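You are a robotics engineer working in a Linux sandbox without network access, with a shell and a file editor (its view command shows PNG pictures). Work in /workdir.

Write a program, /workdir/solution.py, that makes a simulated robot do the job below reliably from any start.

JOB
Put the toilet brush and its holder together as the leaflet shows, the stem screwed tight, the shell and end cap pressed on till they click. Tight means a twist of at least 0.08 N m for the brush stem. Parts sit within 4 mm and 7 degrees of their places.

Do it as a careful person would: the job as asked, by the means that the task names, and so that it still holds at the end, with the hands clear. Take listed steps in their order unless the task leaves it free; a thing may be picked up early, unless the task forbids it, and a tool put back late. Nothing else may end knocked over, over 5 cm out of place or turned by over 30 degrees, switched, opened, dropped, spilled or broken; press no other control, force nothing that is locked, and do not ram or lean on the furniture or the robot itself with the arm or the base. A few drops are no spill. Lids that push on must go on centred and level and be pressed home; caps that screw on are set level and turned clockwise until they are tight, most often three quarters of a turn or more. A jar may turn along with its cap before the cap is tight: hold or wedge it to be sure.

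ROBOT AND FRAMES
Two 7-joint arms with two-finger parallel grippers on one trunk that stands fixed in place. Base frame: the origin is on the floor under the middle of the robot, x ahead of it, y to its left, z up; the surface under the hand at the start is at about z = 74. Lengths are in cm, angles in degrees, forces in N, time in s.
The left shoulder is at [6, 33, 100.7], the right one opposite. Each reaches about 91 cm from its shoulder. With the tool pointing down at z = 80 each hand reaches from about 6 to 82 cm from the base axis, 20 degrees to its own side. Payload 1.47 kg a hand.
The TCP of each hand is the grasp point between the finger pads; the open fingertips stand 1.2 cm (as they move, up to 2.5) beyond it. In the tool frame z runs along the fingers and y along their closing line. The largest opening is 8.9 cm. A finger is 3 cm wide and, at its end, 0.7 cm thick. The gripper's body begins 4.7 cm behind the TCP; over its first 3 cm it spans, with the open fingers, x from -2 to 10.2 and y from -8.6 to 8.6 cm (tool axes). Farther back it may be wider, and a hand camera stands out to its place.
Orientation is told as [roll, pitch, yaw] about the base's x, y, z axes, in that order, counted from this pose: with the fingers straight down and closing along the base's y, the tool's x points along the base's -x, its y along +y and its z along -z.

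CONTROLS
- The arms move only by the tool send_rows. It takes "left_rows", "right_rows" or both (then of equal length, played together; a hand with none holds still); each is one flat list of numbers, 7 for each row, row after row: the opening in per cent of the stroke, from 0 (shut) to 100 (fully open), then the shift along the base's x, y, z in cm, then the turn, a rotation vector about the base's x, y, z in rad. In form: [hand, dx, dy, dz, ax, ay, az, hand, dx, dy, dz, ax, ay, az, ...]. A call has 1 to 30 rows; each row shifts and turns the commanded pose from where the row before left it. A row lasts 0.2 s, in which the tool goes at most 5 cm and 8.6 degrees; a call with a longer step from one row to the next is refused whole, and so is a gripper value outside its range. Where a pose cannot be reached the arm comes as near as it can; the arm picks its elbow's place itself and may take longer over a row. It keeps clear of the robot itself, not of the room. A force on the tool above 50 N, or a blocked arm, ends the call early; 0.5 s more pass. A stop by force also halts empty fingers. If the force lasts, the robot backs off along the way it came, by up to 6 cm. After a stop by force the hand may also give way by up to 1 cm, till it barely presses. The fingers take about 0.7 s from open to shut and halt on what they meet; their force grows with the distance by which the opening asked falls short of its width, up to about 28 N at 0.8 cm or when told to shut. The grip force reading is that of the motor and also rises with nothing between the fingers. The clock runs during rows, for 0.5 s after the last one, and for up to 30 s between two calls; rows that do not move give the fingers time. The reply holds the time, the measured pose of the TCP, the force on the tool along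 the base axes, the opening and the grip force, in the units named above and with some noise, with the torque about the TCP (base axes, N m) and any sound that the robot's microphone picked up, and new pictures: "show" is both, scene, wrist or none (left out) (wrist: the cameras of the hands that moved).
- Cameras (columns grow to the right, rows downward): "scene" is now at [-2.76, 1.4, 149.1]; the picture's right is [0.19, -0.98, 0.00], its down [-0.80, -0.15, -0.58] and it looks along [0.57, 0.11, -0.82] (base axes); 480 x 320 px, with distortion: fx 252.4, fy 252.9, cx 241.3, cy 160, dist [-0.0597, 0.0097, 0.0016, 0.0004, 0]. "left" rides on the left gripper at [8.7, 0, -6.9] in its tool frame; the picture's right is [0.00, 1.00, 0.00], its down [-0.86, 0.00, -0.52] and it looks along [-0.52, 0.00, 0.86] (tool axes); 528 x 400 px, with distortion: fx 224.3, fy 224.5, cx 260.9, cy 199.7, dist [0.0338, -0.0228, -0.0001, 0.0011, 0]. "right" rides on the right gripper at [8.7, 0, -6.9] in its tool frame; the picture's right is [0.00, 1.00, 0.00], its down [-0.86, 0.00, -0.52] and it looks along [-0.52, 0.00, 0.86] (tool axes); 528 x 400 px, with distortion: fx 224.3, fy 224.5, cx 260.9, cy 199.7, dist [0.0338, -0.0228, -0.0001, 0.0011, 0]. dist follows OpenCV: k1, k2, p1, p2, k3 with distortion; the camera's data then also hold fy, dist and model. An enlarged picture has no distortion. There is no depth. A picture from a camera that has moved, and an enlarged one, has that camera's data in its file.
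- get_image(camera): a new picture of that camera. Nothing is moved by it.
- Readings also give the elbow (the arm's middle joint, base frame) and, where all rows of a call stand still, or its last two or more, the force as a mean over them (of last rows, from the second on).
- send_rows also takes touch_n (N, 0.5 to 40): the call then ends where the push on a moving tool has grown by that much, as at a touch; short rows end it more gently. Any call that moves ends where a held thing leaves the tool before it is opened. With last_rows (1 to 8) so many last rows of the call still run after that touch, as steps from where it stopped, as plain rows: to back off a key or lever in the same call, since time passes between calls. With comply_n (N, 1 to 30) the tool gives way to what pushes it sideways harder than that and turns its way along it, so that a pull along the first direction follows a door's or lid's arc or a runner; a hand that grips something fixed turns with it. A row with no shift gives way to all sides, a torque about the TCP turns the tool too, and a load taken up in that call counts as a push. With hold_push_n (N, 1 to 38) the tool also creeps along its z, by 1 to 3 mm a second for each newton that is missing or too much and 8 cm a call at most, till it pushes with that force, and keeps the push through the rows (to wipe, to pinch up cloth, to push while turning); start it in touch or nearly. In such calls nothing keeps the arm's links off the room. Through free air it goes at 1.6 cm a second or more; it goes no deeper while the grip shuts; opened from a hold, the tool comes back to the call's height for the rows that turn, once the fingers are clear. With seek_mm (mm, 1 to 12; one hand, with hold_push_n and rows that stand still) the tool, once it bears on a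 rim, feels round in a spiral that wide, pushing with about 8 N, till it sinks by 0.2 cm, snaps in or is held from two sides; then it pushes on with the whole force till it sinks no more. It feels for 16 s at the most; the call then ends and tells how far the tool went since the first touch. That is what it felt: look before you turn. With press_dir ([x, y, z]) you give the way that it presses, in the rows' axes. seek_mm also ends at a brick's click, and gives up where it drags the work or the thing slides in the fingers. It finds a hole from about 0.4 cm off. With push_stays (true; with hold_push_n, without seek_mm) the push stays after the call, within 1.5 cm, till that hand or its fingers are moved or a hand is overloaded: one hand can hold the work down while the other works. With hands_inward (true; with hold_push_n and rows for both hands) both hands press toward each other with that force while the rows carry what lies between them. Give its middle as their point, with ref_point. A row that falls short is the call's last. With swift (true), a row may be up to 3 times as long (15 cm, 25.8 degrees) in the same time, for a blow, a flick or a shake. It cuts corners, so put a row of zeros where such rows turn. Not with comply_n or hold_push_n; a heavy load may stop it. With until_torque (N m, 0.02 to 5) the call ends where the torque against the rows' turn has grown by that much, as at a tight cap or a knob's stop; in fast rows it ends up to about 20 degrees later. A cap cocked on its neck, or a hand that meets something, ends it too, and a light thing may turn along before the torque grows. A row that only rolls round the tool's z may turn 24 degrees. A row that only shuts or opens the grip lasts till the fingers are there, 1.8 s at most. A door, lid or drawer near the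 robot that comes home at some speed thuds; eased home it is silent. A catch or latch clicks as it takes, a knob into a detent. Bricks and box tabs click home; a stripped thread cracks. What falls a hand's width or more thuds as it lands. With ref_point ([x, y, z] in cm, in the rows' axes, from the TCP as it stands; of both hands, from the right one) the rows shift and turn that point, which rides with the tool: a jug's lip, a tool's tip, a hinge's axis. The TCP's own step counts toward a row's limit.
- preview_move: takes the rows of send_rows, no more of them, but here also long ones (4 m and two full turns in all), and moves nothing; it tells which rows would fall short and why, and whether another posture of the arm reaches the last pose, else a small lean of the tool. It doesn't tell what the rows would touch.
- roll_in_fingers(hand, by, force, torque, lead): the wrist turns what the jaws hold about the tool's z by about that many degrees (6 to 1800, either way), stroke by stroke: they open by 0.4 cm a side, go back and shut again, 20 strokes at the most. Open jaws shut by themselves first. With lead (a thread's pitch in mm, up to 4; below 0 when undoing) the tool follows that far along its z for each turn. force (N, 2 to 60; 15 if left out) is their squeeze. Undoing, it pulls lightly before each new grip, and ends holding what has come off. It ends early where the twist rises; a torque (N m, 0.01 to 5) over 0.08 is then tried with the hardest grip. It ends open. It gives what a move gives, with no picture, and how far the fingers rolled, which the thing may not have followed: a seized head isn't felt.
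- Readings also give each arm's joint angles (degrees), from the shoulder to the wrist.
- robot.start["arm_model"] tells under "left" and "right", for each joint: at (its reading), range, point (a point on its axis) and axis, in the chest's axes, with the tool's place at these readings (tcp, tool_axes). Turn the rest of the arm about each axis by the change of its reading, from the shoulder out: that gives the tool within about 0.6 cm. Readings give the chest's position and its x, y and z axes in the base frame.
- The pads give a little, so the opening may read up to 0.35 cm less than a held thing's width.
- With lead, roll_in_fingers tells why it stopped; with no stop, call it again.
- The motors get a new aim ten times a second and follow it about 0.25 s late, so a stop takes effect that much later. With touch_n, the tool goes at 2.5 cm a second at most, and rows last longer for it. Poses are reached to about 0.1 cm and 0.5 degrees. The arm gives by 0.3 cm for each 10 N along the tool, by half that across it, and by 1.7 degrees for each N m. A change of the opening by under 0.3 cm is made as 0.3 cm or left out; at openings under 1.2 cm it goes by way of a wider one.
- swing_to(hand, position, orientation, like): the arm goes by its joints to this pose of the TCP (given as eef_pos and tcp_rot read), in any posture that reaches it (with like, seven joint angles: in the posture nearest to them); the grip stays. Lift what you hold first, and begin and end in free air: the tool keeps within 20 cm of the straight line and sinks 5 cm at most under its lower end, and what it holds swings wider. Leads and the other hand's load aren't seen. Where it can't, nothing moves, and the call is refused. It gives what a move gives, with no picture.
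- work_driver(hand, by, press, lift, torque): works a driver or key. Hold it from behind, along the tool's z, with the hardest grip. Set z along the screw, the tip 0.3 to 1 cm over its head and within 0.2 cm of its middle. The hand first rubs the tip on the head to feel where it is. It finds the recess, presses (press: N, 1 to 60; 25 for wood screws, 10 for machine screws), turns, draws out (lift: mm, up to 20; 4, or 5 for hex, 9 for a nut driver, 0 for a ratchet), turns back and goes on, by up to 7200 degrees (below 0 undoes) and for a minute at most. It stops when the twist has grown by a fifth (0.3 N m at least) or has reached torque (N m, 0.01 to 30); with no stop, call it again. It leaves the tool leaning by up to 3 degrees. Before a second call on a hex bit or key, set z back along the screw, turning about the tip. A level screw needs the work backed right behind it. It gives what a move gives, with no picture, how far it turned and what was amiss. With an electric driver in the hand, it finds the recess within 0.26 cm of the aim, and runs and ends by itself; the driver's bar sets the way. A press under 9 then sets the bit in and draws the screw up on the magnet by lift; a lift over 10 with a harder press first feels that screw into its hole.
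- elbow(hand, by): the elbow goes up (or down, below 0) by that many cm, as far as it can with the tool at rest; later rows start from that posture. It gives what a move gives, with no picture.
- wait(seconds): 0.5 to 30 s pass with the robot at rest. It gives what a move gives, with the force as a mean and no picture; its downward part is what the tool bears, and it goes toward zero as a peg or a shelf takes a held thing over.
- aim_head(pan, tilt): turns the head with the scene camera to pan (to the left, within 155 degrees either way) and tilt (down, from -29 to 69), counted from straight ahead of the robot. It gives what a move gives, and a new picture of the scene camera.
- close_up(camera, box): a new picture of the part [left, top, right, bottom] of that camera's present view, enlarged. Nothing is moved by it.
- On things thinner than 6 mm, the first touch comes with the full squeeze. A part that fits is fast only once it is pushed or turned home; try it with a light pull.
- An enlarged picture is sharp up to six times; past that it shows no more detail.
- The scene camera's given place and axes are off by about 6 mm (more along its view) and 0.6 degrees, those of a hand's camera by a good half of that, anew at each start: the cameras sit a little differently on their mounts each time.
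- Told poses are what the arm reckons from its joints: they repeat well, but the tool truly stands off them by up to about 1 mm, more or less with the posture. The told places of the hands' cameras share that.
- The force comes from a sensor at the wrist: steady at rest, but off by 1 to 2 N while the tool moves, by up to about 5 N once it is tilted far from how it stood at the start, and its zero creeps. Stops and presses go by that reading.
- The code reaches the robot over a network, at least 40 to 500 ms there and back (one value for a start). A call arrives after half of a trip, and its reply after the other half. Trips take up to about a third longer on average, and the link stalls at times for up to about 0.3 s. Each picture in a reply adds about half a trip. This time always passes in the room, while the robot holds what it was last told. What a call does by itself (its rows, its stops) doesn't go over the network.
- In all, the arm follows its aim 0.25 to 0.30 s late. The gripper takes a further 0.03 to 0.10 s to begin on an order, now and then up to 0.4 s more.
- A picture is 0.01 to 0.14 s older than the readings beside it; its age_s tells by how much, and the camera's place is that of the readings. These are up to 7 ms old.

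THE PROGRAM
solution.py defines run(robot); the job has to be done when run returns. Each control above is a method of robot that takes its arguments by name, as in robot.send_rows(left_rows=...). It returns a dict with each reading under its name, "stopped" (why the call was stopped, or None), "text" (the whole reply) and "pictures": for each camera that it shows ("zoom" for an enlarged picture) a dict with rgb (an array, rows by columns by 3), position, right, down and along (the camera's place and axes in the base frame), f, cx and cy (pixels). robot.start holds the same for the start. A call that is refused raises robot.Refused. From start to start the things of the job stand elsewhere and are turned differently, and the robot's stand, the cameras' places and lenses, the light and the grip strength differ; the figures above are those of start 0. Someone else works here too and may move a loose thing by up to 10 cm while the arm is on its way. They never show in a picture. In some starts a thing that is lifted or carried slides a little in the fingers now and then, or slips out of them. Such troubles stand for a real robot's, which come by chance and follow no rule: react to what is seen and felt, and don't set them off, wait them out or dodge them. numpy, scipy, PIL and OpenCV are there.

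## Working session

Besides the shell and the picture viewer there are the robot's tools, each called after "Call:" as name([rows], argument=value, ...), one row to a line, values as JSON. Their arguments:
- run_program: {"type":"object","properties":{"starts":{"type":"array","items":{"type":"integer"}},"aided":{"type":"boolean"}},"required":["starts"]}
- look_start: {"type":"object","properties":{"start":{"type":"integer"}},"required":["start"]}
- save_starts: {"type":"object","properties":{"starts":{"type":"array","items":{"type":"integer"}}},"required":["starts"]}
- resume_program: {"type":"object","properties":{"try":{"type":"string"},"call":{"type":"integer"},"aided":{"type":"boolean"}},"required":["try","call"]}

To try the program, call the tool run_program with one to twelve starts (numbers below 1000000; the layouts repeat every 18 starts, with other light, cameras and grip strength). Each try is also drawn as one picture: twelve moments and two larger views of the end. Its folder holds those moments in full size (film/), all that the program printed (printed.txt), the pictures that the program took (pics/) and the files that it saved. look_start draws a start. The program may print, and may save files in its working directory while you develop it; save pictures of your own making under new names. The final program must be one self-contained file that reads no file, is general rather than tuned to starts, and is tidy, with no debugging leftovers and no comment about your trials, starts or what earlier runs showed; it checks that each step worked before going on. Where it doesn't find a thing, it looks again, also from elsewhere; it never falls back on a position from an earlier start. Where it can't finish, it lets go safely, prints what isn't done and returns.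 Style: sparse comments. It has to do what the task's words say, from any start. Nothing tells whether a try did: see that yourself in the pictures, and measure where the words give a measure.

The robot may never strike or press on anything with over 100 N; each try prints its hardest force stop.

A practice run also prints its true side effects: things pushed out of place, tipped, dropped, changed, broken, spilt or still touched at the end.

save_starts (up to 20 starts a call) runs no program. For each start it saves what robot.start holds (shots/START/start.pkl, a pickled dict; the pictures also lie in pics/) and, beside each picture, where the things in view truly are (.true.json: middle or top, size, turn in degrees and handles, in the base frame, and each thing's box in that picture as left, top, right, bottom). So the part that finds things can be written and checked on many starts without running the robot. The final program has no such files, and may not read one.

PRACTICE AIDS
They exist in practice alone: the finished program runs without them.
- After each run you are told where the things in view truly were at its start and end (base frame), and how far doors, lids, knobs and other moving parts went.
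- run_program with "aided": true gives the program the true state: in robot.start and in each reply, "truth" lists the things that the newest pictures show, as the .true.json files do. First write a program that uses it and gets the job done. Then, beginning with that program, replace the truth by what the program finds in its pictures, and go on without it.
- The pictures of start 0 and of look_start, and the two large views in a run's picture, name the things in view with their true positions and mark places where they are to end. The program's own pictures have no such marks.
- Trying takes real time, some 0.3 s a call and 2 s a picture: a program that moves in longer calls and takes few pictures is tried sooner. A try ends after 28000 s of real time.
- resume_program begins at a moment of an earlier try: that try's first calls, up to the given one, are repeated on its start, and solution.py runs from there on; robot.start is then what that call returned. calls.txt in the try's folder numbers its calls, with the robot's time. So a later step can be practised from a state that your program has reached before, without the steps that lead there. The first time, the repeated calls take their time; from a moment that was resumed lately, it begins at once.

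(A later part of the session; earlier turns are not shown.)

```bash
cd /workdir && cat src/j_job.py
```

```text
# ---------------------------------------------------------------- the job

class Job:
    ORDER = 'shell', 'cup', 'head', 'guard', 'stem', 'grip', 'cap'
    ATTEMPTS = 9
    TWIST = 0.11
    # Where a hand's camera stands, the way that it faces and how far it looks down.
    OUTLOOKS = {'left': [((46, 6, 117), 90, 65), ((48, 38, 125), 180, 98), ((48, 60, 117), -90, 70)],
                'right': [((44, 14, 117), -90, 68), ((48, -10, 125), 180, 98), ((48, -34, 117), 90, 65)]}
    PARKS = {'left': ((30, 70, 116), -68, 35), 'right': ((34, -46, 114), 72, 35)}

    def __init__(self, robot):
        self.link = Link(robot)
        self.arms = [Arm(self.link, side) for side in ('left', 'right')]
        self.scene = Scene(self.link, self.arms)
        for arm in self.arms:
            arm.parked = self.outlook(arm, *self.PARKS[arm.side])[1]

    def travel(self, arm, goal, posture):
        Room(self.scene, arm).travel(goal, posture)

    def outlook(self, arm, position, azimuth, dip):
        eye = shift(position) @ turn(Z, azimuth) @ turn(Y, dip) @ frame(Y, Z, X, (0, 0, 0))
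        tool = eye @ inv(self.scene.cameras[arm].mount)
        return tool, arm.chain.reach([tool])[0][0]

    def look_from(self, arm, outlook):
        goal, posture = self.outlook(arm, *outlook)
        if distance(arm.tool, goal) > 1:
            self.travel(arm, goal, posture)
        if not arm.load:
            arm.open()

    def park(self, *arms):
        for arm in arms or self.arms:
            self.look_from(arm, self.PARKS[arm.side])

    def survey(self):
        """Pairs of views of the table, taken side by side from above by each free hand."""
        pairs = []
        for arm in self.arms:
            for outlook in [] if arm.load else self.OUTLOOKS[arm.side]:
                with contextlib.suppress(Setback):
                    self.look_from(arm, outlook)
                    first = self.scene.picture(arm)
                    arm.slide(arm.tool @ shift(4.5 * Y))
                    pairs.append((first, self.scene.picture(arm)))
            self.park(arm)
        return pairs

    def locate(self, part):
        """Makes sure where a loose part is: where it was, in the holder, or anywhere on the table."""
        scene = self.scene
        self.park()
        if part.pose is not None and scene.inspect(part):
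            return
        self.locate_holder()
        if scene.search_holder(part) or scene.search(part, scene.overview()) and scene.inspect(part):
            return
        views = [first for first, _ in self.survey()] + scene.overview([None])
        if not (scene.search(part, views, ((12, 92), (-70, 85))) and scene.inspect(part)):
            raise Setback('it is nowhere to be seen')

    def locate_holder(self):
        scene = self.scene
        base = scene.mounted[:2][-1]
        before = base.pose
        if before is not None and base not in scene.measure(scene.mounted, scene.look(base.skin[:200])):
            return
        self.park()
        if not (scene.search(base, scene.overview()) or scene.search(base, [first for first, _ in self.survey()])):
            raise Setback('the holder is nowhere to be seen')
        for thing in scene.mounted:
            if thing is not base:
                thing.pose = base.pose @ inv(before) @ thing.pose

    def take(self, part, choice):
        """Brings the hand up to the part, looks once more and shuts the fingers on it."""
        arm, grasp, expected = choice.arm, choice.grasp, part.pose
        arm.open(grasp.opening)
        self.travel(arm, expected @ choice.turn @ grasp.approach[0], choice.posture)
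        if not self.scene.inspect(part, arm) or distance(expected, part.pose) > 2 or angle(expected, part.pose) > 25:
            raise Setback('it is not as it was')
        place = part.pose @ choice.turn
        arm.slide(place @ grasp.approach[0])
        try:
            if arm.feel(place @ grasp.approach[-1]) > 0.5:
                raise Setback('something is in the way of the fingers')
            if grasp.raising:
                arm.follow(place @ grasp.raising)
            arm.shut_on(part, grasp)
        except Setback:
            arm.slide(place @ grasp.approach[-1], 1)
            arm.slide(place @ grasp.approach[0])
            raise
        return arm

    def let_go(self, arm):
        arm.open(arm.grasp.width + 2)
        arm.slide(arm.tool @ shift(-5 * Z))

    def hand_over(self, giver, meeting):
        part = giver.load
        self.travel(giver, meeting.place @ giver.grasp.tool, meeting.posture)
        try:
            taker = self.take(part, meeting.taking)
        finally:
            giver.hold = inv(giver.tool) @ part.pose
        self.let_go(giver)
        self.park(giver)
        return taker

    def bring(self, arm, part):
        """Carries the part over the holder, by way of the other hand if need be; gives the arm that has it."""
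        for _ in range(3):
            self.park(self.scene.partner(arm))
            plan = Plan(self.scene, part)
            if choice := plan.seating(arm, arm.grasp):
                self.travel(arm, self.scene.entry(part, plan.HOVER) @ choice.turn @ arm.grasp.tool, choice.posture)
                return arm
            if not (meeting := plan.passing(arm, arm.grasp, 1) or plan.passing(arm, arm.grasp, 2)):
                break
            arm = self.hand_over(arm, meeting)
        raise Setback('no hand can bring it to its place')

    def look_at_joint(self, part, arm=None):
        """Measures the part and the top of the holder in the same pictures."""
        scene, summit = self.scene, self.scene.summit
        rim = summit.skin[summit.skin[:, 2] > summit.top[2] - 5]
        missing = scene.measure([part, *scene.mounted], scene.look(np.r_[part.skin[:100], rim[:100]]), arm)
        if part in missing:
            raise Setback('it does not show where it should')
        return summit not in missing

    def align(self, arm, part):
        for _ in range(4):
            if not self.look_at_joint(part, arm):
                self.locate_holder()
                raise Setback('the holder is not where it was')
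            arm.hold = inv(arm.tool) @ part.pose
            aim = self.scene.entry(part, 0.7)
            close = norm((aim - part.pose)[:2, 3]) < 0.3 and angle(aim, part.pose) < 2.5
            arm.slide(aim @ inv(arm.hold), 1)
            if close:
                return

    def insert(self, arm, part):
        scene = self.scene
        self.align(arm, part)
        above, home = arm.tool, scene.seat(part) @ inv(arm.hold)
        arm.feel(shift(-0.15 * Z) @ home, 5)
        for width in (3, 5):
            if scene.rise(part) > part.catch:
                arm.push(10, seek_mm=width)
        if not scene.is_in_place(part, part.catch, 0.8):
            arm.slide(shift(2 * Z) @ above)
            raise Setback('it did not go in')
        if scene.rise(part) > 1:
            arm.slide(shift((0.1 - scene.rise(part)) * Z) @ arm.tool, 0.4)
        if part.push:
            arm.push(part.push, 8)
            self.let_go(arm)
            part.pose = scene.seat(part)

    def press(self, part, forces):
        """Presses on the part's top with the fingertips, harder and harder till it clicks."""
        choice = Plan(self.scene, part).pressing()
        arm = choice.arm
        self.park(self.scene.partner(arm))
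        arm.open(choice.grasp.width)
        self.travel(arm, part.pose @ choice.turn @ choice.grasp.approach[1], choice.posture)
        self.look_at_joint(part, arm)
        place = shift(part.pose[:3, 3]) @ turn(Z, heading(part.pose)) @ choice.turn
        arm.slide(place @ choice.grasp.tool @ shift(-1.5 * Z))
        arm.feel(place @ choice.grasp.tool @ shift(0.3 * Z))
        for force in forces:
            arm.push(force)
            if part.clicks and 'snap' in self.link.sounds:
                break
        arm.slide(place @ choice.grasp.approach[1])

    def click(self, part):
        for _ in range(2):
            if 'snap' not in self.link.sounds:
                self.press(part, (15, 25, 32, 38, 38))
        if 'snap' not in self.link.sounds:
            if isinstance(part, Shell):
                part.reverse()
                part.certainty = 1
            raise Setback('it did not click')

    def screw(self, arm, stem):
        if arm and (abs(apply(inv(arm.tool), stem.top)[0]) > 0.35 or lean(arm.tool @ DOWN) > 2):
            self.let_go(arm)
            arm = None
        arm = arm or self.take(stem, Plan(self.scene, stem).pick())
        arm.load = None
        tight = any('torque asked' in arm.act('roll_in_fingers', hand=arm.side, by=1440, lead=1, torque=self.TWIST)
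                    for _ in range(4))
        self.let_go(arm)
        if not tight:
            raise Setback('it did not get tight')

    def attempt(self, part):
        scene = self.scene
        arm = next((arm for arm in self.arms if arm.load), None)
        if not arm:
            self.locate(part)
            if not scene.is_in_place(part, part.catch):
                arm = self.take(part, Plan(scene, part).pick())
                arm.slide(shift(4 * Z) @ arm.tool, 1)
        if arm:
            arm = self.bring(arm, part)
            self.insert(arm, part)
        if part.clicks:
            self.click(part)
        if isinstance(part, Stem):
            self.screw(arm, part)
        for force in (part.push + 8, 36, None):
            self.park()
            if not scene.search_holder(part):
                raise Setback('it does not show in the holder')
            if scene.is_in_place(part, 0.22):
                return
            if not (force and scene.is_in_place(part, max(part.catch, 1))):
                raise Setback('it does not sit in its place')
            self.press(part, (force, force))

    def mount(self, part):
        self.link.sounds = ''
        self.scene.review()
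        for _ in range(self.ATTEMPTS):
            try:
                self.attempt(part)
            except Setback as setback:
                print(f'{part.name}: {setback}')
            else:
                part.freedom = MOUNTED
                self.scene.mounted.append(part)
                return
        raise Setback(f'the {part.name} could not be put in its place')

    def assemble(self):
        self.scene.take_stock(self.survey())
        self.locate_holder()
        for name in self.ORDER:
            self.mount(self.scene.things[name])


def run(robot):
    job = Job(robot)
    try:
        job.assemble()
        print('The brush and its holder are put together.')
    except Setback as setback:
        missing = job.ORDER[len(job.scene.mounted) - 1:]
        print(f'Stopped: {setback}. Not done: {", ".join(missing)}.')
```

```bash
cd /workdir && cat src/a_geo.py src/b_arm.py src/bb_grasp.py
```

```text
"""Puts the toilet brush and its holder together.

The parts are found by fitting the edges of their models to the pictures. Each is taken in a grasp
that also suits its place, or else passed to the other hand, and is measured again before it goes in.
Lengths are in cm; a pose is a 4 by 4 matrix in the base frame.
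"""
import collections
import contextlib
import functools
import itertools

import cv2
import numpy as np
from numpy.linalg import inv, norm
from scipy import ndimage
from scipy.spatial import cKDTree
from scipy.spatial.transform import Rotation

X, Y, Z = np.eye(3)
TABLE = 74.0
TRUNK = 16.0
STROKE = 8.9


class Setback(Exception):
    """A step did not go as it should."""


class Refusal(Setback):
    """The robot would not carry out a call."""


# ---------------------------------------------------------------- geometry

def pose(rotation=np.eye(3), position=(0, 0, 0)):
    T = np.eye(4)
    T[:3, :3], T[:3, 3] = rotation, position
    return T


def shift(offset):
    return pose(position=offset)


def turn(axis, degrees, about=(0, 0, 0)):
    R = cv2.Rodrigues(np.radians(degrees) * np.asarray(axis, float))[0]
    return pose(R, about - R @ about)


def unit(v):
    return v / np.maximum(norm(v, axis=-1, keepdims=True), 1e-9)


def frame(x, y, z, position):
    return pose(Rotation.from_matrix(np.array([x, y, z]).T).as_matrix(), position)


def apply(T, points):
    return points @ T[:3, :3].T + T[:3, 3]


def sweep(poses, points):
    return points @ poses[:, :3, :3].transpose(0, 2, 1) + poses[:, None, :3, 3]


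def spin(A, B):
    """The rotation vector that turns pose A into pose B."""
    return Rotation.from_matrix(B[..., :3, :3] @ np.swapaxes(A[..., :3, :3], -1, -2)).as_rotvec()


def angle(A, B):
    return np.degrees(norm(spin(A, B), axis=-1))


def distance(A, B):
    return norm(B[..., :3, 3] - A[..., :3, 3], axis=-1)


def lean(T):
    return np.degrees(np.arccos(np.clip(T[2, 2], -1, 1)))


def heading(T):
    return np.degrees(np.arctan2(T[1, 0] - T[0, 1], T[0, 0] + T[1, 1]))


def between(A, B, step=4.0):
    """Evenly spaced poses on the straight way from A to B, without A."""
    way, twist = B[:3, 3] - A[:3, 3], np.degrees(spin(A, B))
    count = max(1, int(np.ceil(max(norm(way) / step, norm(twist) / 7.5))))
    return [shift(t * way) @ turn(twist, t, A[:3, 3]) @ A for t in np.arange(1, count + 1) / count]


def lattice(*axes):
    return np.stack(np.meshgrid(*axes, indexing='ij'), -1).reshape(-1, len(axes))


def thinned(points, spacing):
    return points[np.unique(np.round(points / spacing), axis=0, return_index=True)[1]]


DOWN = turn(Y, 180)


# ---------------------------------------------------------------- the robot

class Chain:
    """Kinematics of one arm, for many postures at once."""

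    RADII = np.array([7.5, 7.5, 7.5, 7.5, 7, 7, 7, 7, 5, 4.5, 4.5])

    def __init__(self, start, side):
        model = start['arm_model'][side]
        chest = frame(*start['chest axes'], start['chest position'])
        self.zero = np.radians(model['at'])
        self.low, self.high = np.radians(model['range']).T
        self.points = apply(chest, np.array(model['point']))
        self.axes = unit(np.array(model['axis'])) @ chest[:3, :3].T
        self.tool = chest @ frame(*model['tool_axes'], model['tcp'])

    def forward(self, q):
        """Tool poses, joint points and joint axes for postures q."""
        R, p = np.tile(np.eye(3), (len(q), 1, 1)), np.zeros((len(q), 3))
        points, axes = np.zeros((2, len(q), 7, 3))
        for j, (point, axis) in enumerate(zip(self.points, self.axes)):
            points[:, j], axes[:, j] = R @ point + p, R @ axis
            a, K = (q[:, j] - self.zero[j])[:, None, None], np.cross(axis, -np.eye(3))
            R = R @ (np.eye(3) + np.sin(a) * K + (1 - np.cos(a)) * (K @ K))
            p = points[:, j] - R @ point
        T = np.tile(np.eye(4), (len(q), 1, 1))
        T[:, :3, :3], T[:, :3, 3] = R, p
        return T @ self.tool, points, axes

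    def solve(self, goals, q, steps=30):
        """Postures near q for the goals, with costs that are infinite where they fall short."""
        goals = np.array(goals)
        for remaining in range(steps, -1, -1):
            T, points, axes = self.forward(q)
            error = np.c_[(goals[:, :3, 3] - T[:, :3, 3]) / 30, spin(T, goals)]
            if not remaining:
                break
            J = np.concatenate([np.cross(axes, T[:, None, :3, 3] - points) / 30, axes], 2)
            inverse = J @ inv(J.transpose(0, 2, 1) @ J + 0.001 * np.eye(6))
            ease = 0.6 * (np.clip(q, self.low + 0.6, self.high - 0.6) - q) - q * [0, 0, 0.25, 0, 0.05, 0, 0]
            ease *= remaining > 4
            step = ease + (inverse @ (error - (ease[:, None] @ J)[:, 0])[..., None])[..., 0]
            step /= np.maximum(1, np.abs(step).max(1, keepdims=True) / 0.4)
            q = np.clip(q + step, self.low + 0.15, self.high - 0.15)
        room = np.c_[np.minimum(q - self.low, self.high - q), np.abs(q[:, 5]), q[:, 3] - 0.5]
        cost = q ** 2 @ [0.03, 0, 0.5, 0, 0.1, 0, 0.02] + 8 * (np.maximum(0, 0.5 - room) ** 2).sum(1)
        return q, np.where(norm(error, axis=1) < 0.004, cost, np.inf)

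    def reach(self, goals):
        """The best posture for each goal, and its cost."""
        goals = np.array(goals)
        wrists = [(*bend, twist) for bend in ((0, 75), (80, 75), (-80, 75), (0, -50)) for twist in (-120, 0, 120)]
        q = np.radians([[0, 0, 0, 90, *wrist] for wrist in wrists]) * np.ones((len(goals), 1, 1))
        way = goals[:, :3, 3] - 22 * goals[:, :3, 2] - self.points[0]
        q[:, :, 0] = self.axes[0, 2] * np.arctan2(way[:, 1], way[:, 0])[:, None]
        q, cost = self.solve(np.repeat(goals, len(wrists), 0), q.reshape(-1, 7))
        best = cost.reshape(len(goals), -1).argmin(1) + len(wrists) * np.arange(len(goals))
        return q[best], cost[best]

    def stretch(self, tools):
        """About how far the tool poses lie beyond an easy reach."""
        x, y, z = sweep(inv(tools), self.points[:1])[:, 0].T
        return np.hypot(np.hypot(x, y) - 7.6, z + 24.7) - 62.5

    def balls(self, q):
        """Centres of the balls that wrap the links."""
        T, points, axes = self.forward(q)
        shoulder, elbow, wrist = points[:, 0], points[:, 3], points[:, 5]
        forearm = axes[:, 4] * np.sign((self.points[3] - self.points[5]) @ self.axes[4])
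        return np.stack([shoulder + t * (elbow - shoulder) for t in (0.3, 0.65, 1)]
                        + [wrist + t * forearm for t in (28, 21, 14, 7, 0)]
                        + [T[:, :3, 3] - t * T[:, :3, 2] for t in (26, 21, 17)], 1)


def ball_gap(first, second):
    return (norm(first[:, :, None] - second[:, None], axis=3) - Chain.RADII - Chain.RADII[:, None]).min((1, 2))


def tip(width):
    """How far the fingertips stand beyond the TCP."""
    return np.sqrt(5.5 ** 2 - (width / 2 - 0.9) ** 2) - 2.99


def hand_boxes(width):
    """Lower and upper corners of the boxes that wrap a hand, in its tool frame; the fingers come first."""
    y, z = width / 2, tip(width)
    fingers = np.array([[(-1.5, y, z - 3.8), (1.5, y + 0.7, z)],
                        [(-0.8, y + 0.5, z - 4.5), (0.8, y + 1.3, z - 1)],
                        [(-1.2, y + 0.3, z - 7), (1.2, y + 3.2, z - 4.2)]])
    mirrored = np.sort(fingers * [1, -1, 1], 1)
    body = [[(-1.2, -5.4 - 0.73 * y, -10), (1.2, 5.4 + 0.73 * y, z - 6.2)],
            [(-2.1, -5.2, -8), (2.1, 5.2, -4.7)],
            [(-4.5, -5.2, -15), (3.9, 5.2, -7.2)],
            [(2, -2, -12), (11.2, 2, -5.5)]]
    return np.concatenate([np.stack([fingers, mirrored], 1).reshape(-1, 2, 3), body])


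def box_points(boxes, spacing):
    return np.concatenate([lattice(*[np.linspace(a, b, 2 + int((b - a) / spacing)) for a, b in box.T])
                           for box in boxes])


def box_distance(boxes, tools, points):
    """For each tool pose, how far its boxes stay from the points."""
    boxes, points = np.float32(boxes)[..., None], np.float32(points).T
    low, high = boxes[:, 0].min(0) - 4, boxes[:, 1].max(0) + 4
    distances = []
    for T in np.float32(tools):
        local = T[:3, :3].T @ (points - T[:3, 3:])
        local = local[:, ((local > low) & (local < high)).all(0)]
        gap = np.maximum(boxes[:, 0] - local, local - boxes[:, 1])
        distances.append((norm(np.maximum(gap, 0), axis=1) + np.minimum(gap.max(1), 0)).min(initial=4))
    return np.array(distances)


class Figure:
    """The room that an arm takes up at one moment."""

    def __init__(self, arm):
        self.tool, self.boxes = arm.tool, hand_boxes(arm.opening)
        self.balls = arm.chain.balls(arm.joints[None])[0]

    def hides(self, eye, points):
        rays = points - eye
        local = rays @ self.tool[:3, :3] + 1e-9
        corners = self.boxes + [[-0.25], [0.25]] - apply(inv(self.tool), eye)
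        t = corners[..., None] / local.T
        enter, leave = t.min(1).max(1), t.max(1).min(1)
        by_hand = ((enter < leave) & (enter > 0) & (enter < 1)).any(0)
        along = np.clip((self.balls - eye) @ rays.T / (rays ** 2).sum(1), 0, 1)
        passing = norm(along[..., None] * rays + eye - self.balls[:, None], axis=2)
        return by_hand | (passing < Chain.RADII[:, None]).any(0)


class Link:
    """Calls the robot and keeps its newest readings and what it has heard."""

    def __init__(self, robot):
        self.robot, self.readings, self.sounds = robot, dict(robot.start), ''

    def __call__(self, control, **arguments):
        try:
            reply = getattr(self.robot, control)(**arguments)
        except self.robot.Refused as refusal:
            raise Refusal(f'{control} was refused: {refusal}') from refusal
        self.readings.update(reply)
        self.sounds += reply.get('heard', '')
        return reply


class Arm:
    """One arm. With a part as its load, grasp is how it was taken and hold where it now sits in the tool's frame."""

    def __init__(self, link, side):
        self.link, self.side = link, side
        self.chain = Chain(link.readings, side)
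        self.width = STROKE
        self.parked = self.joints
        self.load = self.grasp = self.hold = None

    def reading(self, name):
        return np.array(self.link.readings[f'{self.side}_{name}'])

    @property
    def tool(self):
        rotation = Rotation.from_euler('xyz', self.reading('tcp_rot'), degrees=True)
        return pose(rotation.as_matrix(), self.reading('eef_pos')) @ DOWN

    @property
    def joints(self):
        return np.radians(self.reading('joint angles'))

    @property
    def opening(self):
        return float(self.reading('opening'))

    def act(self, control, **arguments):
        """Tells why the call stopped early, or else gives an empty text."""
        stopped = self.link(control, **arguments)['stopped'] or ''
        if self.load:
            self.load.pose = self.tool @ self.hold
            if self.opening < max(0.15, self.grasp.width - 1.1):
                self.load.pose = self.load = None
                self.slide(shift(4 * Z) @ self.tool)
                raise Setback('it slipped out of the fingers')
        return stopped

    def follow(self, path, **options):
        poses = np.array([self.tool, *path])
        rows = np.c_[np.full(len(path), 100 * self.width / STROKE),
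                     np.diff(poses[:, :3, 3], axis=0), spin(poses[:-1], poses[1:])]
        for chunk in np.array_split(rows, -(-len(rows) // 30)):
            if stopped := self.act('send_rows', **{f'{self.side}_rows': chunk.ravel().tolist()}, **options):
                return stopped
        return ''

    def stay(self, rows, **options):
        return self.follow([self.tool] * rows, **options)

    def slide(self, goal, step=2.0, **options):
        """Goes straight to the goal, and on again where only the grip was in doubt."""
        stopped = ''
        for _ in range(3):
            if distance(self.tool, goal) > 0.03 or angle(self.tool, goal) > 0.2:
                stopped = self.follow(between(self.tool, goal, step) + [goal], **options)
            if 'left the tool' not in stopped:
                return stopped
            self.stay(3)
        return ''

    def feel(self, goal, force=6):
        """Goes toward the goal till it touches something twice in the same place; tells how far short that is."""
        for _ in range(4):
            before = self.tool
            if not self.slide(goal, 0.45, touch_n=force) or min(distance(self.tool, T) for T in (before, goal)) < 0.4:
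                break
        return distance(self.tool, goal)

    def push(self, force, rows=5, **options):
        return self.stay(rows, hold_push_n=force, press_dir=[0, 0, -1], **options)

    def swing(self, goal, posture):
        orientation = Rotation.from_matrix((goal @ DOWN @ turn(Y, 0.01))[:3, :3]).as_euler('xyz', degrees=True)
        with contextlib.suppress(Refusal):
            for _ in range(3):
                stopped = self.act('swing_to', hand=self.side, position=goal[:3, 3].tolist(),
                                   orientation=orientation.tolist(), like=np.degrees(posture).tolist())
                if 'left the tool' not in stopped:
                    return stopped
        return self.slide(goal, 3)

    def open(self, width=STROKE):
        self.load = None
        if width != self.width:
            self.width = width
            self.stay(2)

    def shut_on(self, part, grasp):
        self.open(0)
        if not max(0.15, grasp.width - 0.45) < self.opening < grasp.width + 0.45:
            self.open(grasp.opening)
            raise Setback('the fingers did not get hold of it')
        self.load, self.grasp, self.hold = part, grasp, inv(grasp.tool)
        part.pose = self.tool @ self.hold


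# ---------------------------------------------------------------- grasps

class Grasp:
    """A pose of the tool in a part's frame. Only one that seats may put the part in its place."""

    def __init__(self, tool, width, cost, seats):
        self.tool, self.width, self.cost, self.seats = tool, width, cost, seats
        self.opening = width + 2.2
        self.approach = [tool @ shift(-gap * Z) for gap in (6, 3, 0)]
        self.raising = []

    def boxes(self, slack=-0.3):
        """The room that the hand takes up, open and shut."""
        return np.r_[hand_boxes(self.width + slack)[:2], hand_boxes(self.opening)]


class Hook(Grasp):
    """For a lying tube, too wide for the hand: one finger raises its mouth, then both pinch its upper wall."""

    def __init__(self, mouth, length, wall, skew, roll, seats):
        wrist = turn(Y, skew) @ DOWN @ turn(Z, roll)
        super().__init__(mouth @ shift((2.9 - wall / 2) * Y) @ wrist, wall, 0.5 + abs(skew) / 40, seats)
        self.opening = 3.6

        def tool(rise, gap=0, back=0):
            rim = apply(turn(X, -rise, (0, -2.9, -length)), (3 - wall) * Y)
            return mouth @ shift(rim) @ turn(X, -40) @ shift((self.opening / 2 - gap) * Y) @ wrist @ shift(-back * Z)

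        self.approach = [tool(0, 0.7, back) for back in (6, 3, 0)]
        self.raising = [tool(rise) for rise in range(0, 34, 3)]


def hooks(mouth, length, wall, seats):
    return [Hook(mouth, length, wall, skew, roll, seats) for skew in range(-54, 55, 18) for roll in (0, 180)]


def pinches(height, width, tilts, yaws=(0,), seats=False, cost=0):
    """Grasps across a part's axis at that height: with the middle of the pads, their end or one of their corners."""
    spots = (0, 1.6, 0), (0, 0.7, 0.3), (0.9, 0.55, 0.8), (-0.9, 0.55, 0.8)
    tilts = sorted({sign * tilt for tilt in tilts for sign in (1, -1)} - {-180})
    return [Grasp(shift(height * Z) @ turn(Z, yaw) @ turn(Y, tilt) @ DOWN @ shift((across, 0, depth - tip(width))),
                  width, cost + weakness + seats * abs(tilt) / 50, seats)
            for tilt, yaw, (across, depth, weakness) in itertools.product(tilts, yaws, spots)
            if tilt % 180 or not across]


def presses(height, opening, yaws=(0,)):
    """Ways to stand the fingertips on a part's top."""
    return [Grasp(shift((height + tip(opening)) * Z) @ turn(Z, yaw) @ DOWN, opening, 0, False) for yaw in yaws]
```

```bash
cd /workdir && cat src/c_shape.py src/d_parts.py src/f_find.py
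```

```text
# ---------------------------------------------------------------- models of the things

def ring(a, b, z, power, count=48):
    t = (np.arange(count) + 0.5) * 2 * np.pi / count
    r = (np.abs(np.cos(t)) ** power + np.abs(np.sin(t)) ** power) ** (-1 / power)
    return np.c_[a * r * np.cos(t), b * r * np.sin(t), np.full(count, z)]


def oval(*profile):
    """Rings of the holder's section, each given by its offset from the shell's outside and its height."""
    return [ring(5 + offset, 2.9 + offset, z, 3) for offset, z in profile]


def round_(*profile, count=48):
    return [ring(radius, radius, z, 2, count) for radius, z in profile]


def square(*profile):
    return [ring(a, b, z, 1000, 4) for a, b, z in profile]


class Shape:
    """A solid made of lofts. Each is a closed run of rings: up the outside, then down the inside."""

    def __init__(self, *lofts, spacing=0.2):
        ends, faces, triangles = [], [], []
        for loft in map(np.array, lofts):
            ahead, aside = np.roll(loft, -1, 0), np.roll(loft, -1, 1)
            across = np.roll(ahead, -1, 1)
            normal = unit(np.cross(aside - ahead, across - loft))
            ends += [(loft, aside), (loft, ahead)]
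            faces += [(normal, np.roll(normal, 1, 0)), (normal, np.roll(normal, 1, 1))]
            triangles += [(loft, aside, across), (loft, across, ahead)]
        ends, faces, triangles = (np.concatenate([np.stack(group, 2).reshape(-1, len(group), 3) for group in groups])
                                  for groups in (ends, faces, triangles))
        sides = triangles[:, 1:] - triangles[:, :1]
        areas = norm(np.cross(sides[:, 0], sides[:, 1]), axis=1) / 2
        self.triangles = triangles[areas > 1e-6]

        edges = ends[:, 1] - ends[:, 0]
        run = np.cumsum(norm(edges, axis=1))
        marks = np.arange(spacing / 2, run[-1], spacing)
        edge = np.searchsorted(run, marks)
        self.tangents, self.faces = unit(edges[edge]), faces[edge]
        self.marks = ends[edge, 1] - self.tangents * (run[edge] - marks)[:, None]
        self.sharp = self.faces.prod(1).sum(1) < 0.9

        random = np.random.default_rng(0)
        chosen = random.choice(len(areas), int(areas.sum() / spacing ** 2), p=areas / areas.sum())
        spread = (random.dirichlet([1, 1, 1], len(chosen))[..., None] * triangles[chosen]).sum(1)
        self.skin = random.permutation(thinned(np.r_[self.marks[self.sharp], spread], 2 * spacing))
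        self.tree = cKDTree(self.skin)
        self.box = np.array([self.skin.min(0), self.skin.max(0)])
        self.middle = self.box.mean(0)
        self.radius = norm(self.skin - self.middle, axis=1).max()
        self.step = 0.4 + 0.04 * self.radius

    def edges(self, eye, count):
        """Points and tangents of the outline and of the creases that are in sight from the eye."""
        facing = np.einsum('ijk,ik->ij', self.faces, eye - self.marks) > 0
        found = np.flatnonzero((facing[:, 0] != facing[:, 1]) | (facing[:, 0] & self.sharp))
        found = found[np.linspace(0, len(found) - 1, min(count, len(found))).astype(int)]
        found = found[~self.hides(eye, self.marks[found] + 0.02 * self.faces[found].sum(1))]
        return self.marks[found], self.tangents[found]

    @functools.cache
    def template(self, direction):
        """A few edge points about the middle, as seen from that direction."""
        marks, tangents = self.edges(self.middle + 50 * unit(np.array(direction)), 70)
        return marks - self.middle, tangents

    def hides(self, eye, points):
        corners = self.triangles - eye
        planes = np.cross(np.roll(corners, 1, 1), np.roll(corners, -1, 1))
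        volume = (planes[:, 0] * corners[:, 0]).sum(1)
        front = volume > 1e-6
        a, b, c = np.float32(planes[front]).transpose(1, 0, 2) @ np.float32(points - eye).T
        return ((np.minimum(np.minimum(a, b), c) > 0) & (a + b + c > np.float32(1.002 * volume[front, None]))).any(0)


# Mean and spread of log brightness, green over red and blue over green, each against the table's.
METAL = (-0.1, -0.04, -0.04), (0.65, 0.055, 0.06)
DARK = (-0.6, 0, -0.02), (0.27, 0.08, 0.08)
TEAL = (-0.7, 0.65, -0.04), (0.6, 0.3, 0.12)
WHITE = (0.35, -0.07, -0.08), (0.28, 0.06, 0.06)
CREAM = (0.2, -0.1, -0.11), (0.4, 0.06, 0.06)

UPRIGHT, INVERTED, FLAT, ON_EDGE = np.eye(4), turn(X, 180), turn(X, 90), turn(Y, 90)
# How far a fit may shift a thing along x, y and z, and turn it about them.
LOOSE, LEVEL, MOUNTED = (2, 2, 1, 0.2, 0.2, 0.3), (2, 2, 0.05, 0.002, 0.002, 0.3), (1, 1, 0.1, 0.01, 0.01, 0.1)
TILTS = 0, 20, 45, 70, 90


class Thing:
    """Something on the table; its pose is None till it has been found. Clarity is the share of its edges that show."""

    name = ''
    lofts = ()
    spacing = 0.2
    period = 180
    rests = (UPRIGHT,)
    reversible = False
    tint = METAL
    clarity = 0.7
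    freedom = LEVEL

    def __init__(self):
        self.shape = Shape(*self.lofts, spacing=self.spacing)
        self.pose = None

    @property
    def middle(self):
        return apply(self.pose, self.shape.middle)

    @property
    def top(self):
        return apply(self.pose, self.shape.box[1] * Z)

    @property
    def skin(self):
        return apply(self.pose, self.shape.skin)

    def reverse(self):
        self.pose = self.pose @ turn(Y, 180, self.shape.middle)

    def covers(self, points, margin=0.2):
        return (np.abs(apply(inv(self.pose), points)) < self.shape.box[1] + margin)[..., :2].all(-1)

    def overlap(self, other):
        return (other.shape.tree.query(apply(inv(other.pose), self.skin[:100]))[0] < 0.4).mean()

    def may_hide(self, eye, other):
        ray = other.middle - eye
        t = np.clip((self.middle - eye) @ ray / (ray @ ray), 0, 1)
        return norm(eye + t * ray - self.middle) < self.shape.radius + t * other.shape.radius


class Leaflet(Thing):
    name = 'leaflet'
    lofts = [square((0, 0, 0), (21, 9.65, 0)) + list(square((21, 0.2, 26.4), (0, 0, 26.4)) + 5.3 * Y)]
    spacing = 0.6
    rests, period = (turn(Z, -135),), 90  # it faces the reader
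    tint = CREAM


class Board(Thing):
    name = 'board'
    clarity = 0.75
    lofts = [square((0, 0, 0), (10, 15, 0), (10, 15, 0.8), (0, 0, 0.8))]
    spacing = 0.3


class Rack(Board):
    name = 'rack'
    lofts = Board.lofts + [
        np.add(round_((1.3, 0.8), (1.3, 3.3), (0.95, 3.3), (0.95, 0.8), count=24), (5.5, 10, 0)),
        np.add(square((3, 1.3, 0.8), (3, 1.3, 3.2), (2.7, 1, 3.2), (2.7, 1, 0.8)), (-4, 10, 0)),
        np.add(round_((0, 0.8), (0.58, 0.8), (0.58, 3.2), (0, 3.2), count=16), (5, -1, 0)),
        np.add(round_((0, 0.8), (0.55, 0.8), (0.55, 1.3), (0, 1.3), count=16), (-4, -6, 0))]
    period = 360


class Foot(Thing):
    name = 'foot'
    tint = DARK
    lofts = [round_((0, 0.8), (0, 0)) + oval((1.4, 0), (1.4, 0.8), (0.8, 1.8), (0.3, 1.8), (0.06, 1.5), (0.06, 0.8))]


class Part(Thing):
    """A thing whose place is on its mate's axis, at a level above the mate's bottom.

    It has entered once it is within catch of that level, and goes home under a push of so many newtons.
    """

    freedom = LOOSE
    grasps = presses = ()
    mate, level, catch, push = '', 0, 0.35, 8
    clicks = False

    def __init__(self):
        super().__init__()
        self.turns = np.array([turn(Z, yaw) for yaw in np.arange(0, 360, self.period or 22.5)])
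        self.grasps = [grasp for grasp in sorted(self.grasps, key=lambda grasp: grasp.cost)
                       if grasp.raising or box_distance(grasp.boxes(0.2), grasp.approach, self.shape.skin).min() > 0.05]
        self.certainty = 0


class Shell(Part):
    name = 'shell'
    clarity = 0.6
    lofts = [oval((-0.1, 0), (0, 0.2), (0, 10.5), (-0.12, 10.5), (-0.3, 10.15), (-0.3, 0))]
    rests = FLAT, ON_EDGE, UPRIGHT
    reversible = True
    grasps = (hooks(shift(10.5 * Z), 10.5, 0.3, True) + hooks(DOWN, 10.5, 0.3, False)
              + pinches(8.8, 5.8, (0, 20, 45), seats=True) + pinches(2.5, 5.8, (90, 135, 180)))
    mate, level, push = 'foot', 0.8, 12
    presses = presses(10.5, 6.8, (45, -45))
    clicks = True


class Cup(Part):
    name = 'cup'
    tint = TEAL
    lofts = [oval((-0.6, 0), (-0.4, 0.3), (-0.4, 8.5), (0, 8.5), (0, 9.7), (-0.5, 9.7), (-0.7, 9.4), (-0.7, 0))]
    rests = UPRIGHT, turn(X, 87), turn(Y, 87), INVERTED
    reversible = True
    grasps = (hooks(shift(9.7 * Z), 9.7, 0.7, False) + pinches(9.35, 5.8, (0, 20, 45), seats=True)
              + pinches(2.5, 5, (90, 135, 180)))
    mate, level = 'shell', 2
    presses = presses(9.7, 4.5)


class Head(Part):
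    name = 'head'
    clarity = 0.5
    tint = DARK
    lofts = [[ring(a, b, z, 4) for a, b, z in ((0, 0, 0), (2.3, 0.3, 0), (2.48, 0.45, 0.3), (2.48, 0.45, 7.1))]
             + round_((0.7, 9), (0.7, 12.8), (0.28, 12.8), (0.28, 13.75), (0.2, 13.9), (0, 13.9))]
    rests = UPRIGHT, FLAT
    grasps = pinches(11.4, 1.4, TILTS, (0, 45, 90, 135), seats=True)
    mate, level = 'cup', 0.4
    presses = presses(13.9, 0)


class Guard(Part):
    name = 'guard'
    clarity = 0.78
    tint = WHITE
    lofts = [oval((-1, 0), (-0.8, 0.25), (-0.8, 0.65), (0, 0.65), (0, 1.05))
             + round_((1.5, 1.05), (1.5, 2.35), (0.82, 2.35), (0.82, 0.25), (1, 0))]
    rests = UPRIGHT, INVERTED
    grasps = pinches(1.95, 3, (0, 20, 45), (0, 45, 90, 135), seats=True) + pinches(0.6, 5.8, (135, 160, 180))
    mate, level = 'cup', 9.05
    presses = presses(2.35, 1.9, (0, 90))


class Stem(Part):
    name = 'stem'
    clarity = 0.6
    lofts = [round_((0, 0), (0.79, 0), (0.79, 6.7), (1.1, 6.7), (1.1, 7), (0.6, 7), (0.6, 16.25), (0.45, 16.5),
                    (0, 16.5), count=32)]
    period = 0
    rests = UPRIGHT, FLAT
    grasps = (pinches(15.2, 1.2, (0,), seats=True) + pinches(9.3, 1.2, (70, 90, 110))
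              + pinches(4.6, 1.58, (45, 70, 90, 110, 135), cost=0.2))
    mate, level, catch, push = 'head', 12.8, 0.7, 0
    presses = presses(16.5, 0)


class Grip(Part):
    name = 'grip'
    tint = TEAL
    lofts = [round_((0.78, 0), (1.18, 0), (1.18, 8.5), (0.78, 8.5), (0.64, 8.35), (0.64, 0.15), count=32)]
    period = 0
    rests = UPRIGHT, FLAT
    grasps = pinches(6.8, 2.36, TILTS, seats=True) + pinches(1.7, 2.36, (90, 135, 180))
    mate, level, catch, push = 'stem', 7, 9.3, 22
    presses = presses(8.5, 1.55)


class Cap(Part):
    name = 'cap'
    tint = WHITE
    lofts = [round_((0.8, 0), (1.25, 0), (1.25, 1.5), (0.8, 2), (0, 2), (0, 1), (0.62, 1), (0.62, 0.2), count=32)]
    spacing = 0.1
    period = 0
    rests = UPRIGHT, INVERTED, FLAT
    reversible = True
    grasps = (pinches(1.05, 2.5, TILTS, seats=True) + pinches(1.65, 2.5, (0,), seats=True, cost=1)
              + pinches(0.1, 2.5, (180,)))
    mate, level, catch, push = 'stem', 15.5, 0.6, 20
    presses = presses(2, 0)
    clicks = True

def evidence(thing, views, others, colourless=0.4):
    """How well the views bear out the thing's pose: about 1 where it is right, or colourless by its edges alone."""
    total, weight = 0, 0.1
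    for match in match_all([thing], views, others, 0.1, 200):
        inside = apply(thing.pose, thing.shape.skin[:150])
        inside = inside[match.view.shows_of(thing, others, inside)]
        colour = match.view.likeness(thing.tint, inside).mean() if len(inside) else 0
        total += match.share * match.weigh(0.03)[0].mean() * min(1, colourless + 1.5 * colour)
        weight += match.share
    return total / weight / thing.clarity


def guesses(thing, rest, views, spots):
    """Poses of a thing resting in the given way on one of the spots, the likeliest first."""
    shape, step = thing.shape, thing.shape.step
    spots = spots - apply(rest, shape.skin - shape.middle)[:, 2].min() * Z
    shown = np.array([view.shows(spots) for view in views])
    probes = spots[:, None] + 0.7 * apply(rest, shape.skin[:10] - shape.middle)
    colour = (shown * [view.likeness(thing.tint, probes).mean(1) for view in views]).sum(0) / (shown.sum(0) + 0.1)
    spots, shown, colour = spots[colour > 0.25], shown[:, colour > 0.25], colour[colour > 0.25]
    if not len(spots):
        return
    fields = [view.edge_field(0.55 * step * view.scale(spots[seen].mean(0))) if seen.any() else None
              for view, seen in zip(views, shown)]
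    period = thing.period if abs(rest[2, 2]) > 0.99 else 180 if thing.reversible else 360
    yaws = np.arange(0, period + 1e-6, np.degrees(1.4 * step / shape.radius))
    turns = [turn(Z, yaw) @ rest for yaw in yaws]
    scores = np.zeros((len(turns), len(spots)))
    cells = np.floor((spots[:, :2] - spots[:, :2].min(0)) / 14) @ [100, 1]
    for cell, (view, field, seen) in itertools.product(np.unique(cells), zip(views, fields, shown)):
        chosen = np.flatnonzero((cells == cell) & seen)
        if len(chosen):
            for score, T in zip(scores, turns):
                score[chosen] += template_score(shape, T[:3, :3], spots[chosen], view, field)
    scores *= (1 + colour) / (shown.sum(0) + 1)
    while scores.max() > 0:
        best, spot = np.unravel_index(scores.argmax(), scores.shape)
        yield shift(spots[spot]) @ turns[best] @ shift(-shape.middle)
        scores[np.ix_((yaws - yaws[best] + 25) % (period or 1) < 50, norm(spots - spots[spot], axis=1) < 2.5 * step)] = 0


def template_score(shape, R, spots, view, field):
    """How well the edges of the shape, turned by R, agree with the view's at each of some nearby spots."""
    centre = spots.mean(0)
    marks, tangents = shape.template(tuple(np.round(5 * unit(view.eye - centre) @ R)))
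    marks = marks @ R.T
    nx, ny = view.normals(centre + marks, tangents @ R.T).T
    axes = view.pose[:3, :3]
    x, y, z = np.float32((spots - view.eye) @ axes).T[..., None] + np.float32(marks @ axes).T[:, None]
    z = np.float32(view.f) / z
    u, v = np.float32(view.centre)
    found = cv2.remap(field, x * z + u, y * z + v, cv2.INTER_NEAREST)
    return found.reshape(len(spots), -1) @ np.float32(np.c_[nx * nx - ny * ny, 2 * nx * ny]).ravel() / len(marks)


def stereo_points(left, right):
    """The points that two views taken side by side show clearly."""
    base = right.eye - left.eye
    along = unit(np.cross(base, left.pose[:3, 1]))
    common = frame(unit(base), np.cross(along, unit(base)), along, left.eye)
    lens = np.array([[left.f, 0, left.centre[0]], [0, left.f, left.centre[1]], [0, 0, 1]])
    padded = lens + 64 * np.outer(X, Z)
    pair = [cv2.warpPerspective(view.rgb, padded @ common[:3, :3].T @ view.pose[:3, :3] @ inv(lens),
                                (view.camera.size + (64, 0)).tolist()) for view in (left, right)]
    matcher = cv2.StereoSGBM_create(0, 64, 5, 600, 2400, 1, uniquenessRatio=15, speckleWindowSize=150, speckleRange=1)
    disparity = matcher.compute(*pair) / 16
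    texture = np.abs(cv2.Sobel(cv2.GaussianBlur(pair[0], (0, 0), 1), cv2.CV_32F, 1, 0)).max(2)
    rows, columns = np.nonzero((disparity > 9) & (disparity < 62) & (texture > 25))
    rays = np.c_[columns, rows, np.ones(len(rows))] @ inv(padded).T
    points = apply(common, rays * left.f * norm(base) / disparity[rows, columns, None])
    return points[left.shows(points) & right.shows(points)]
```

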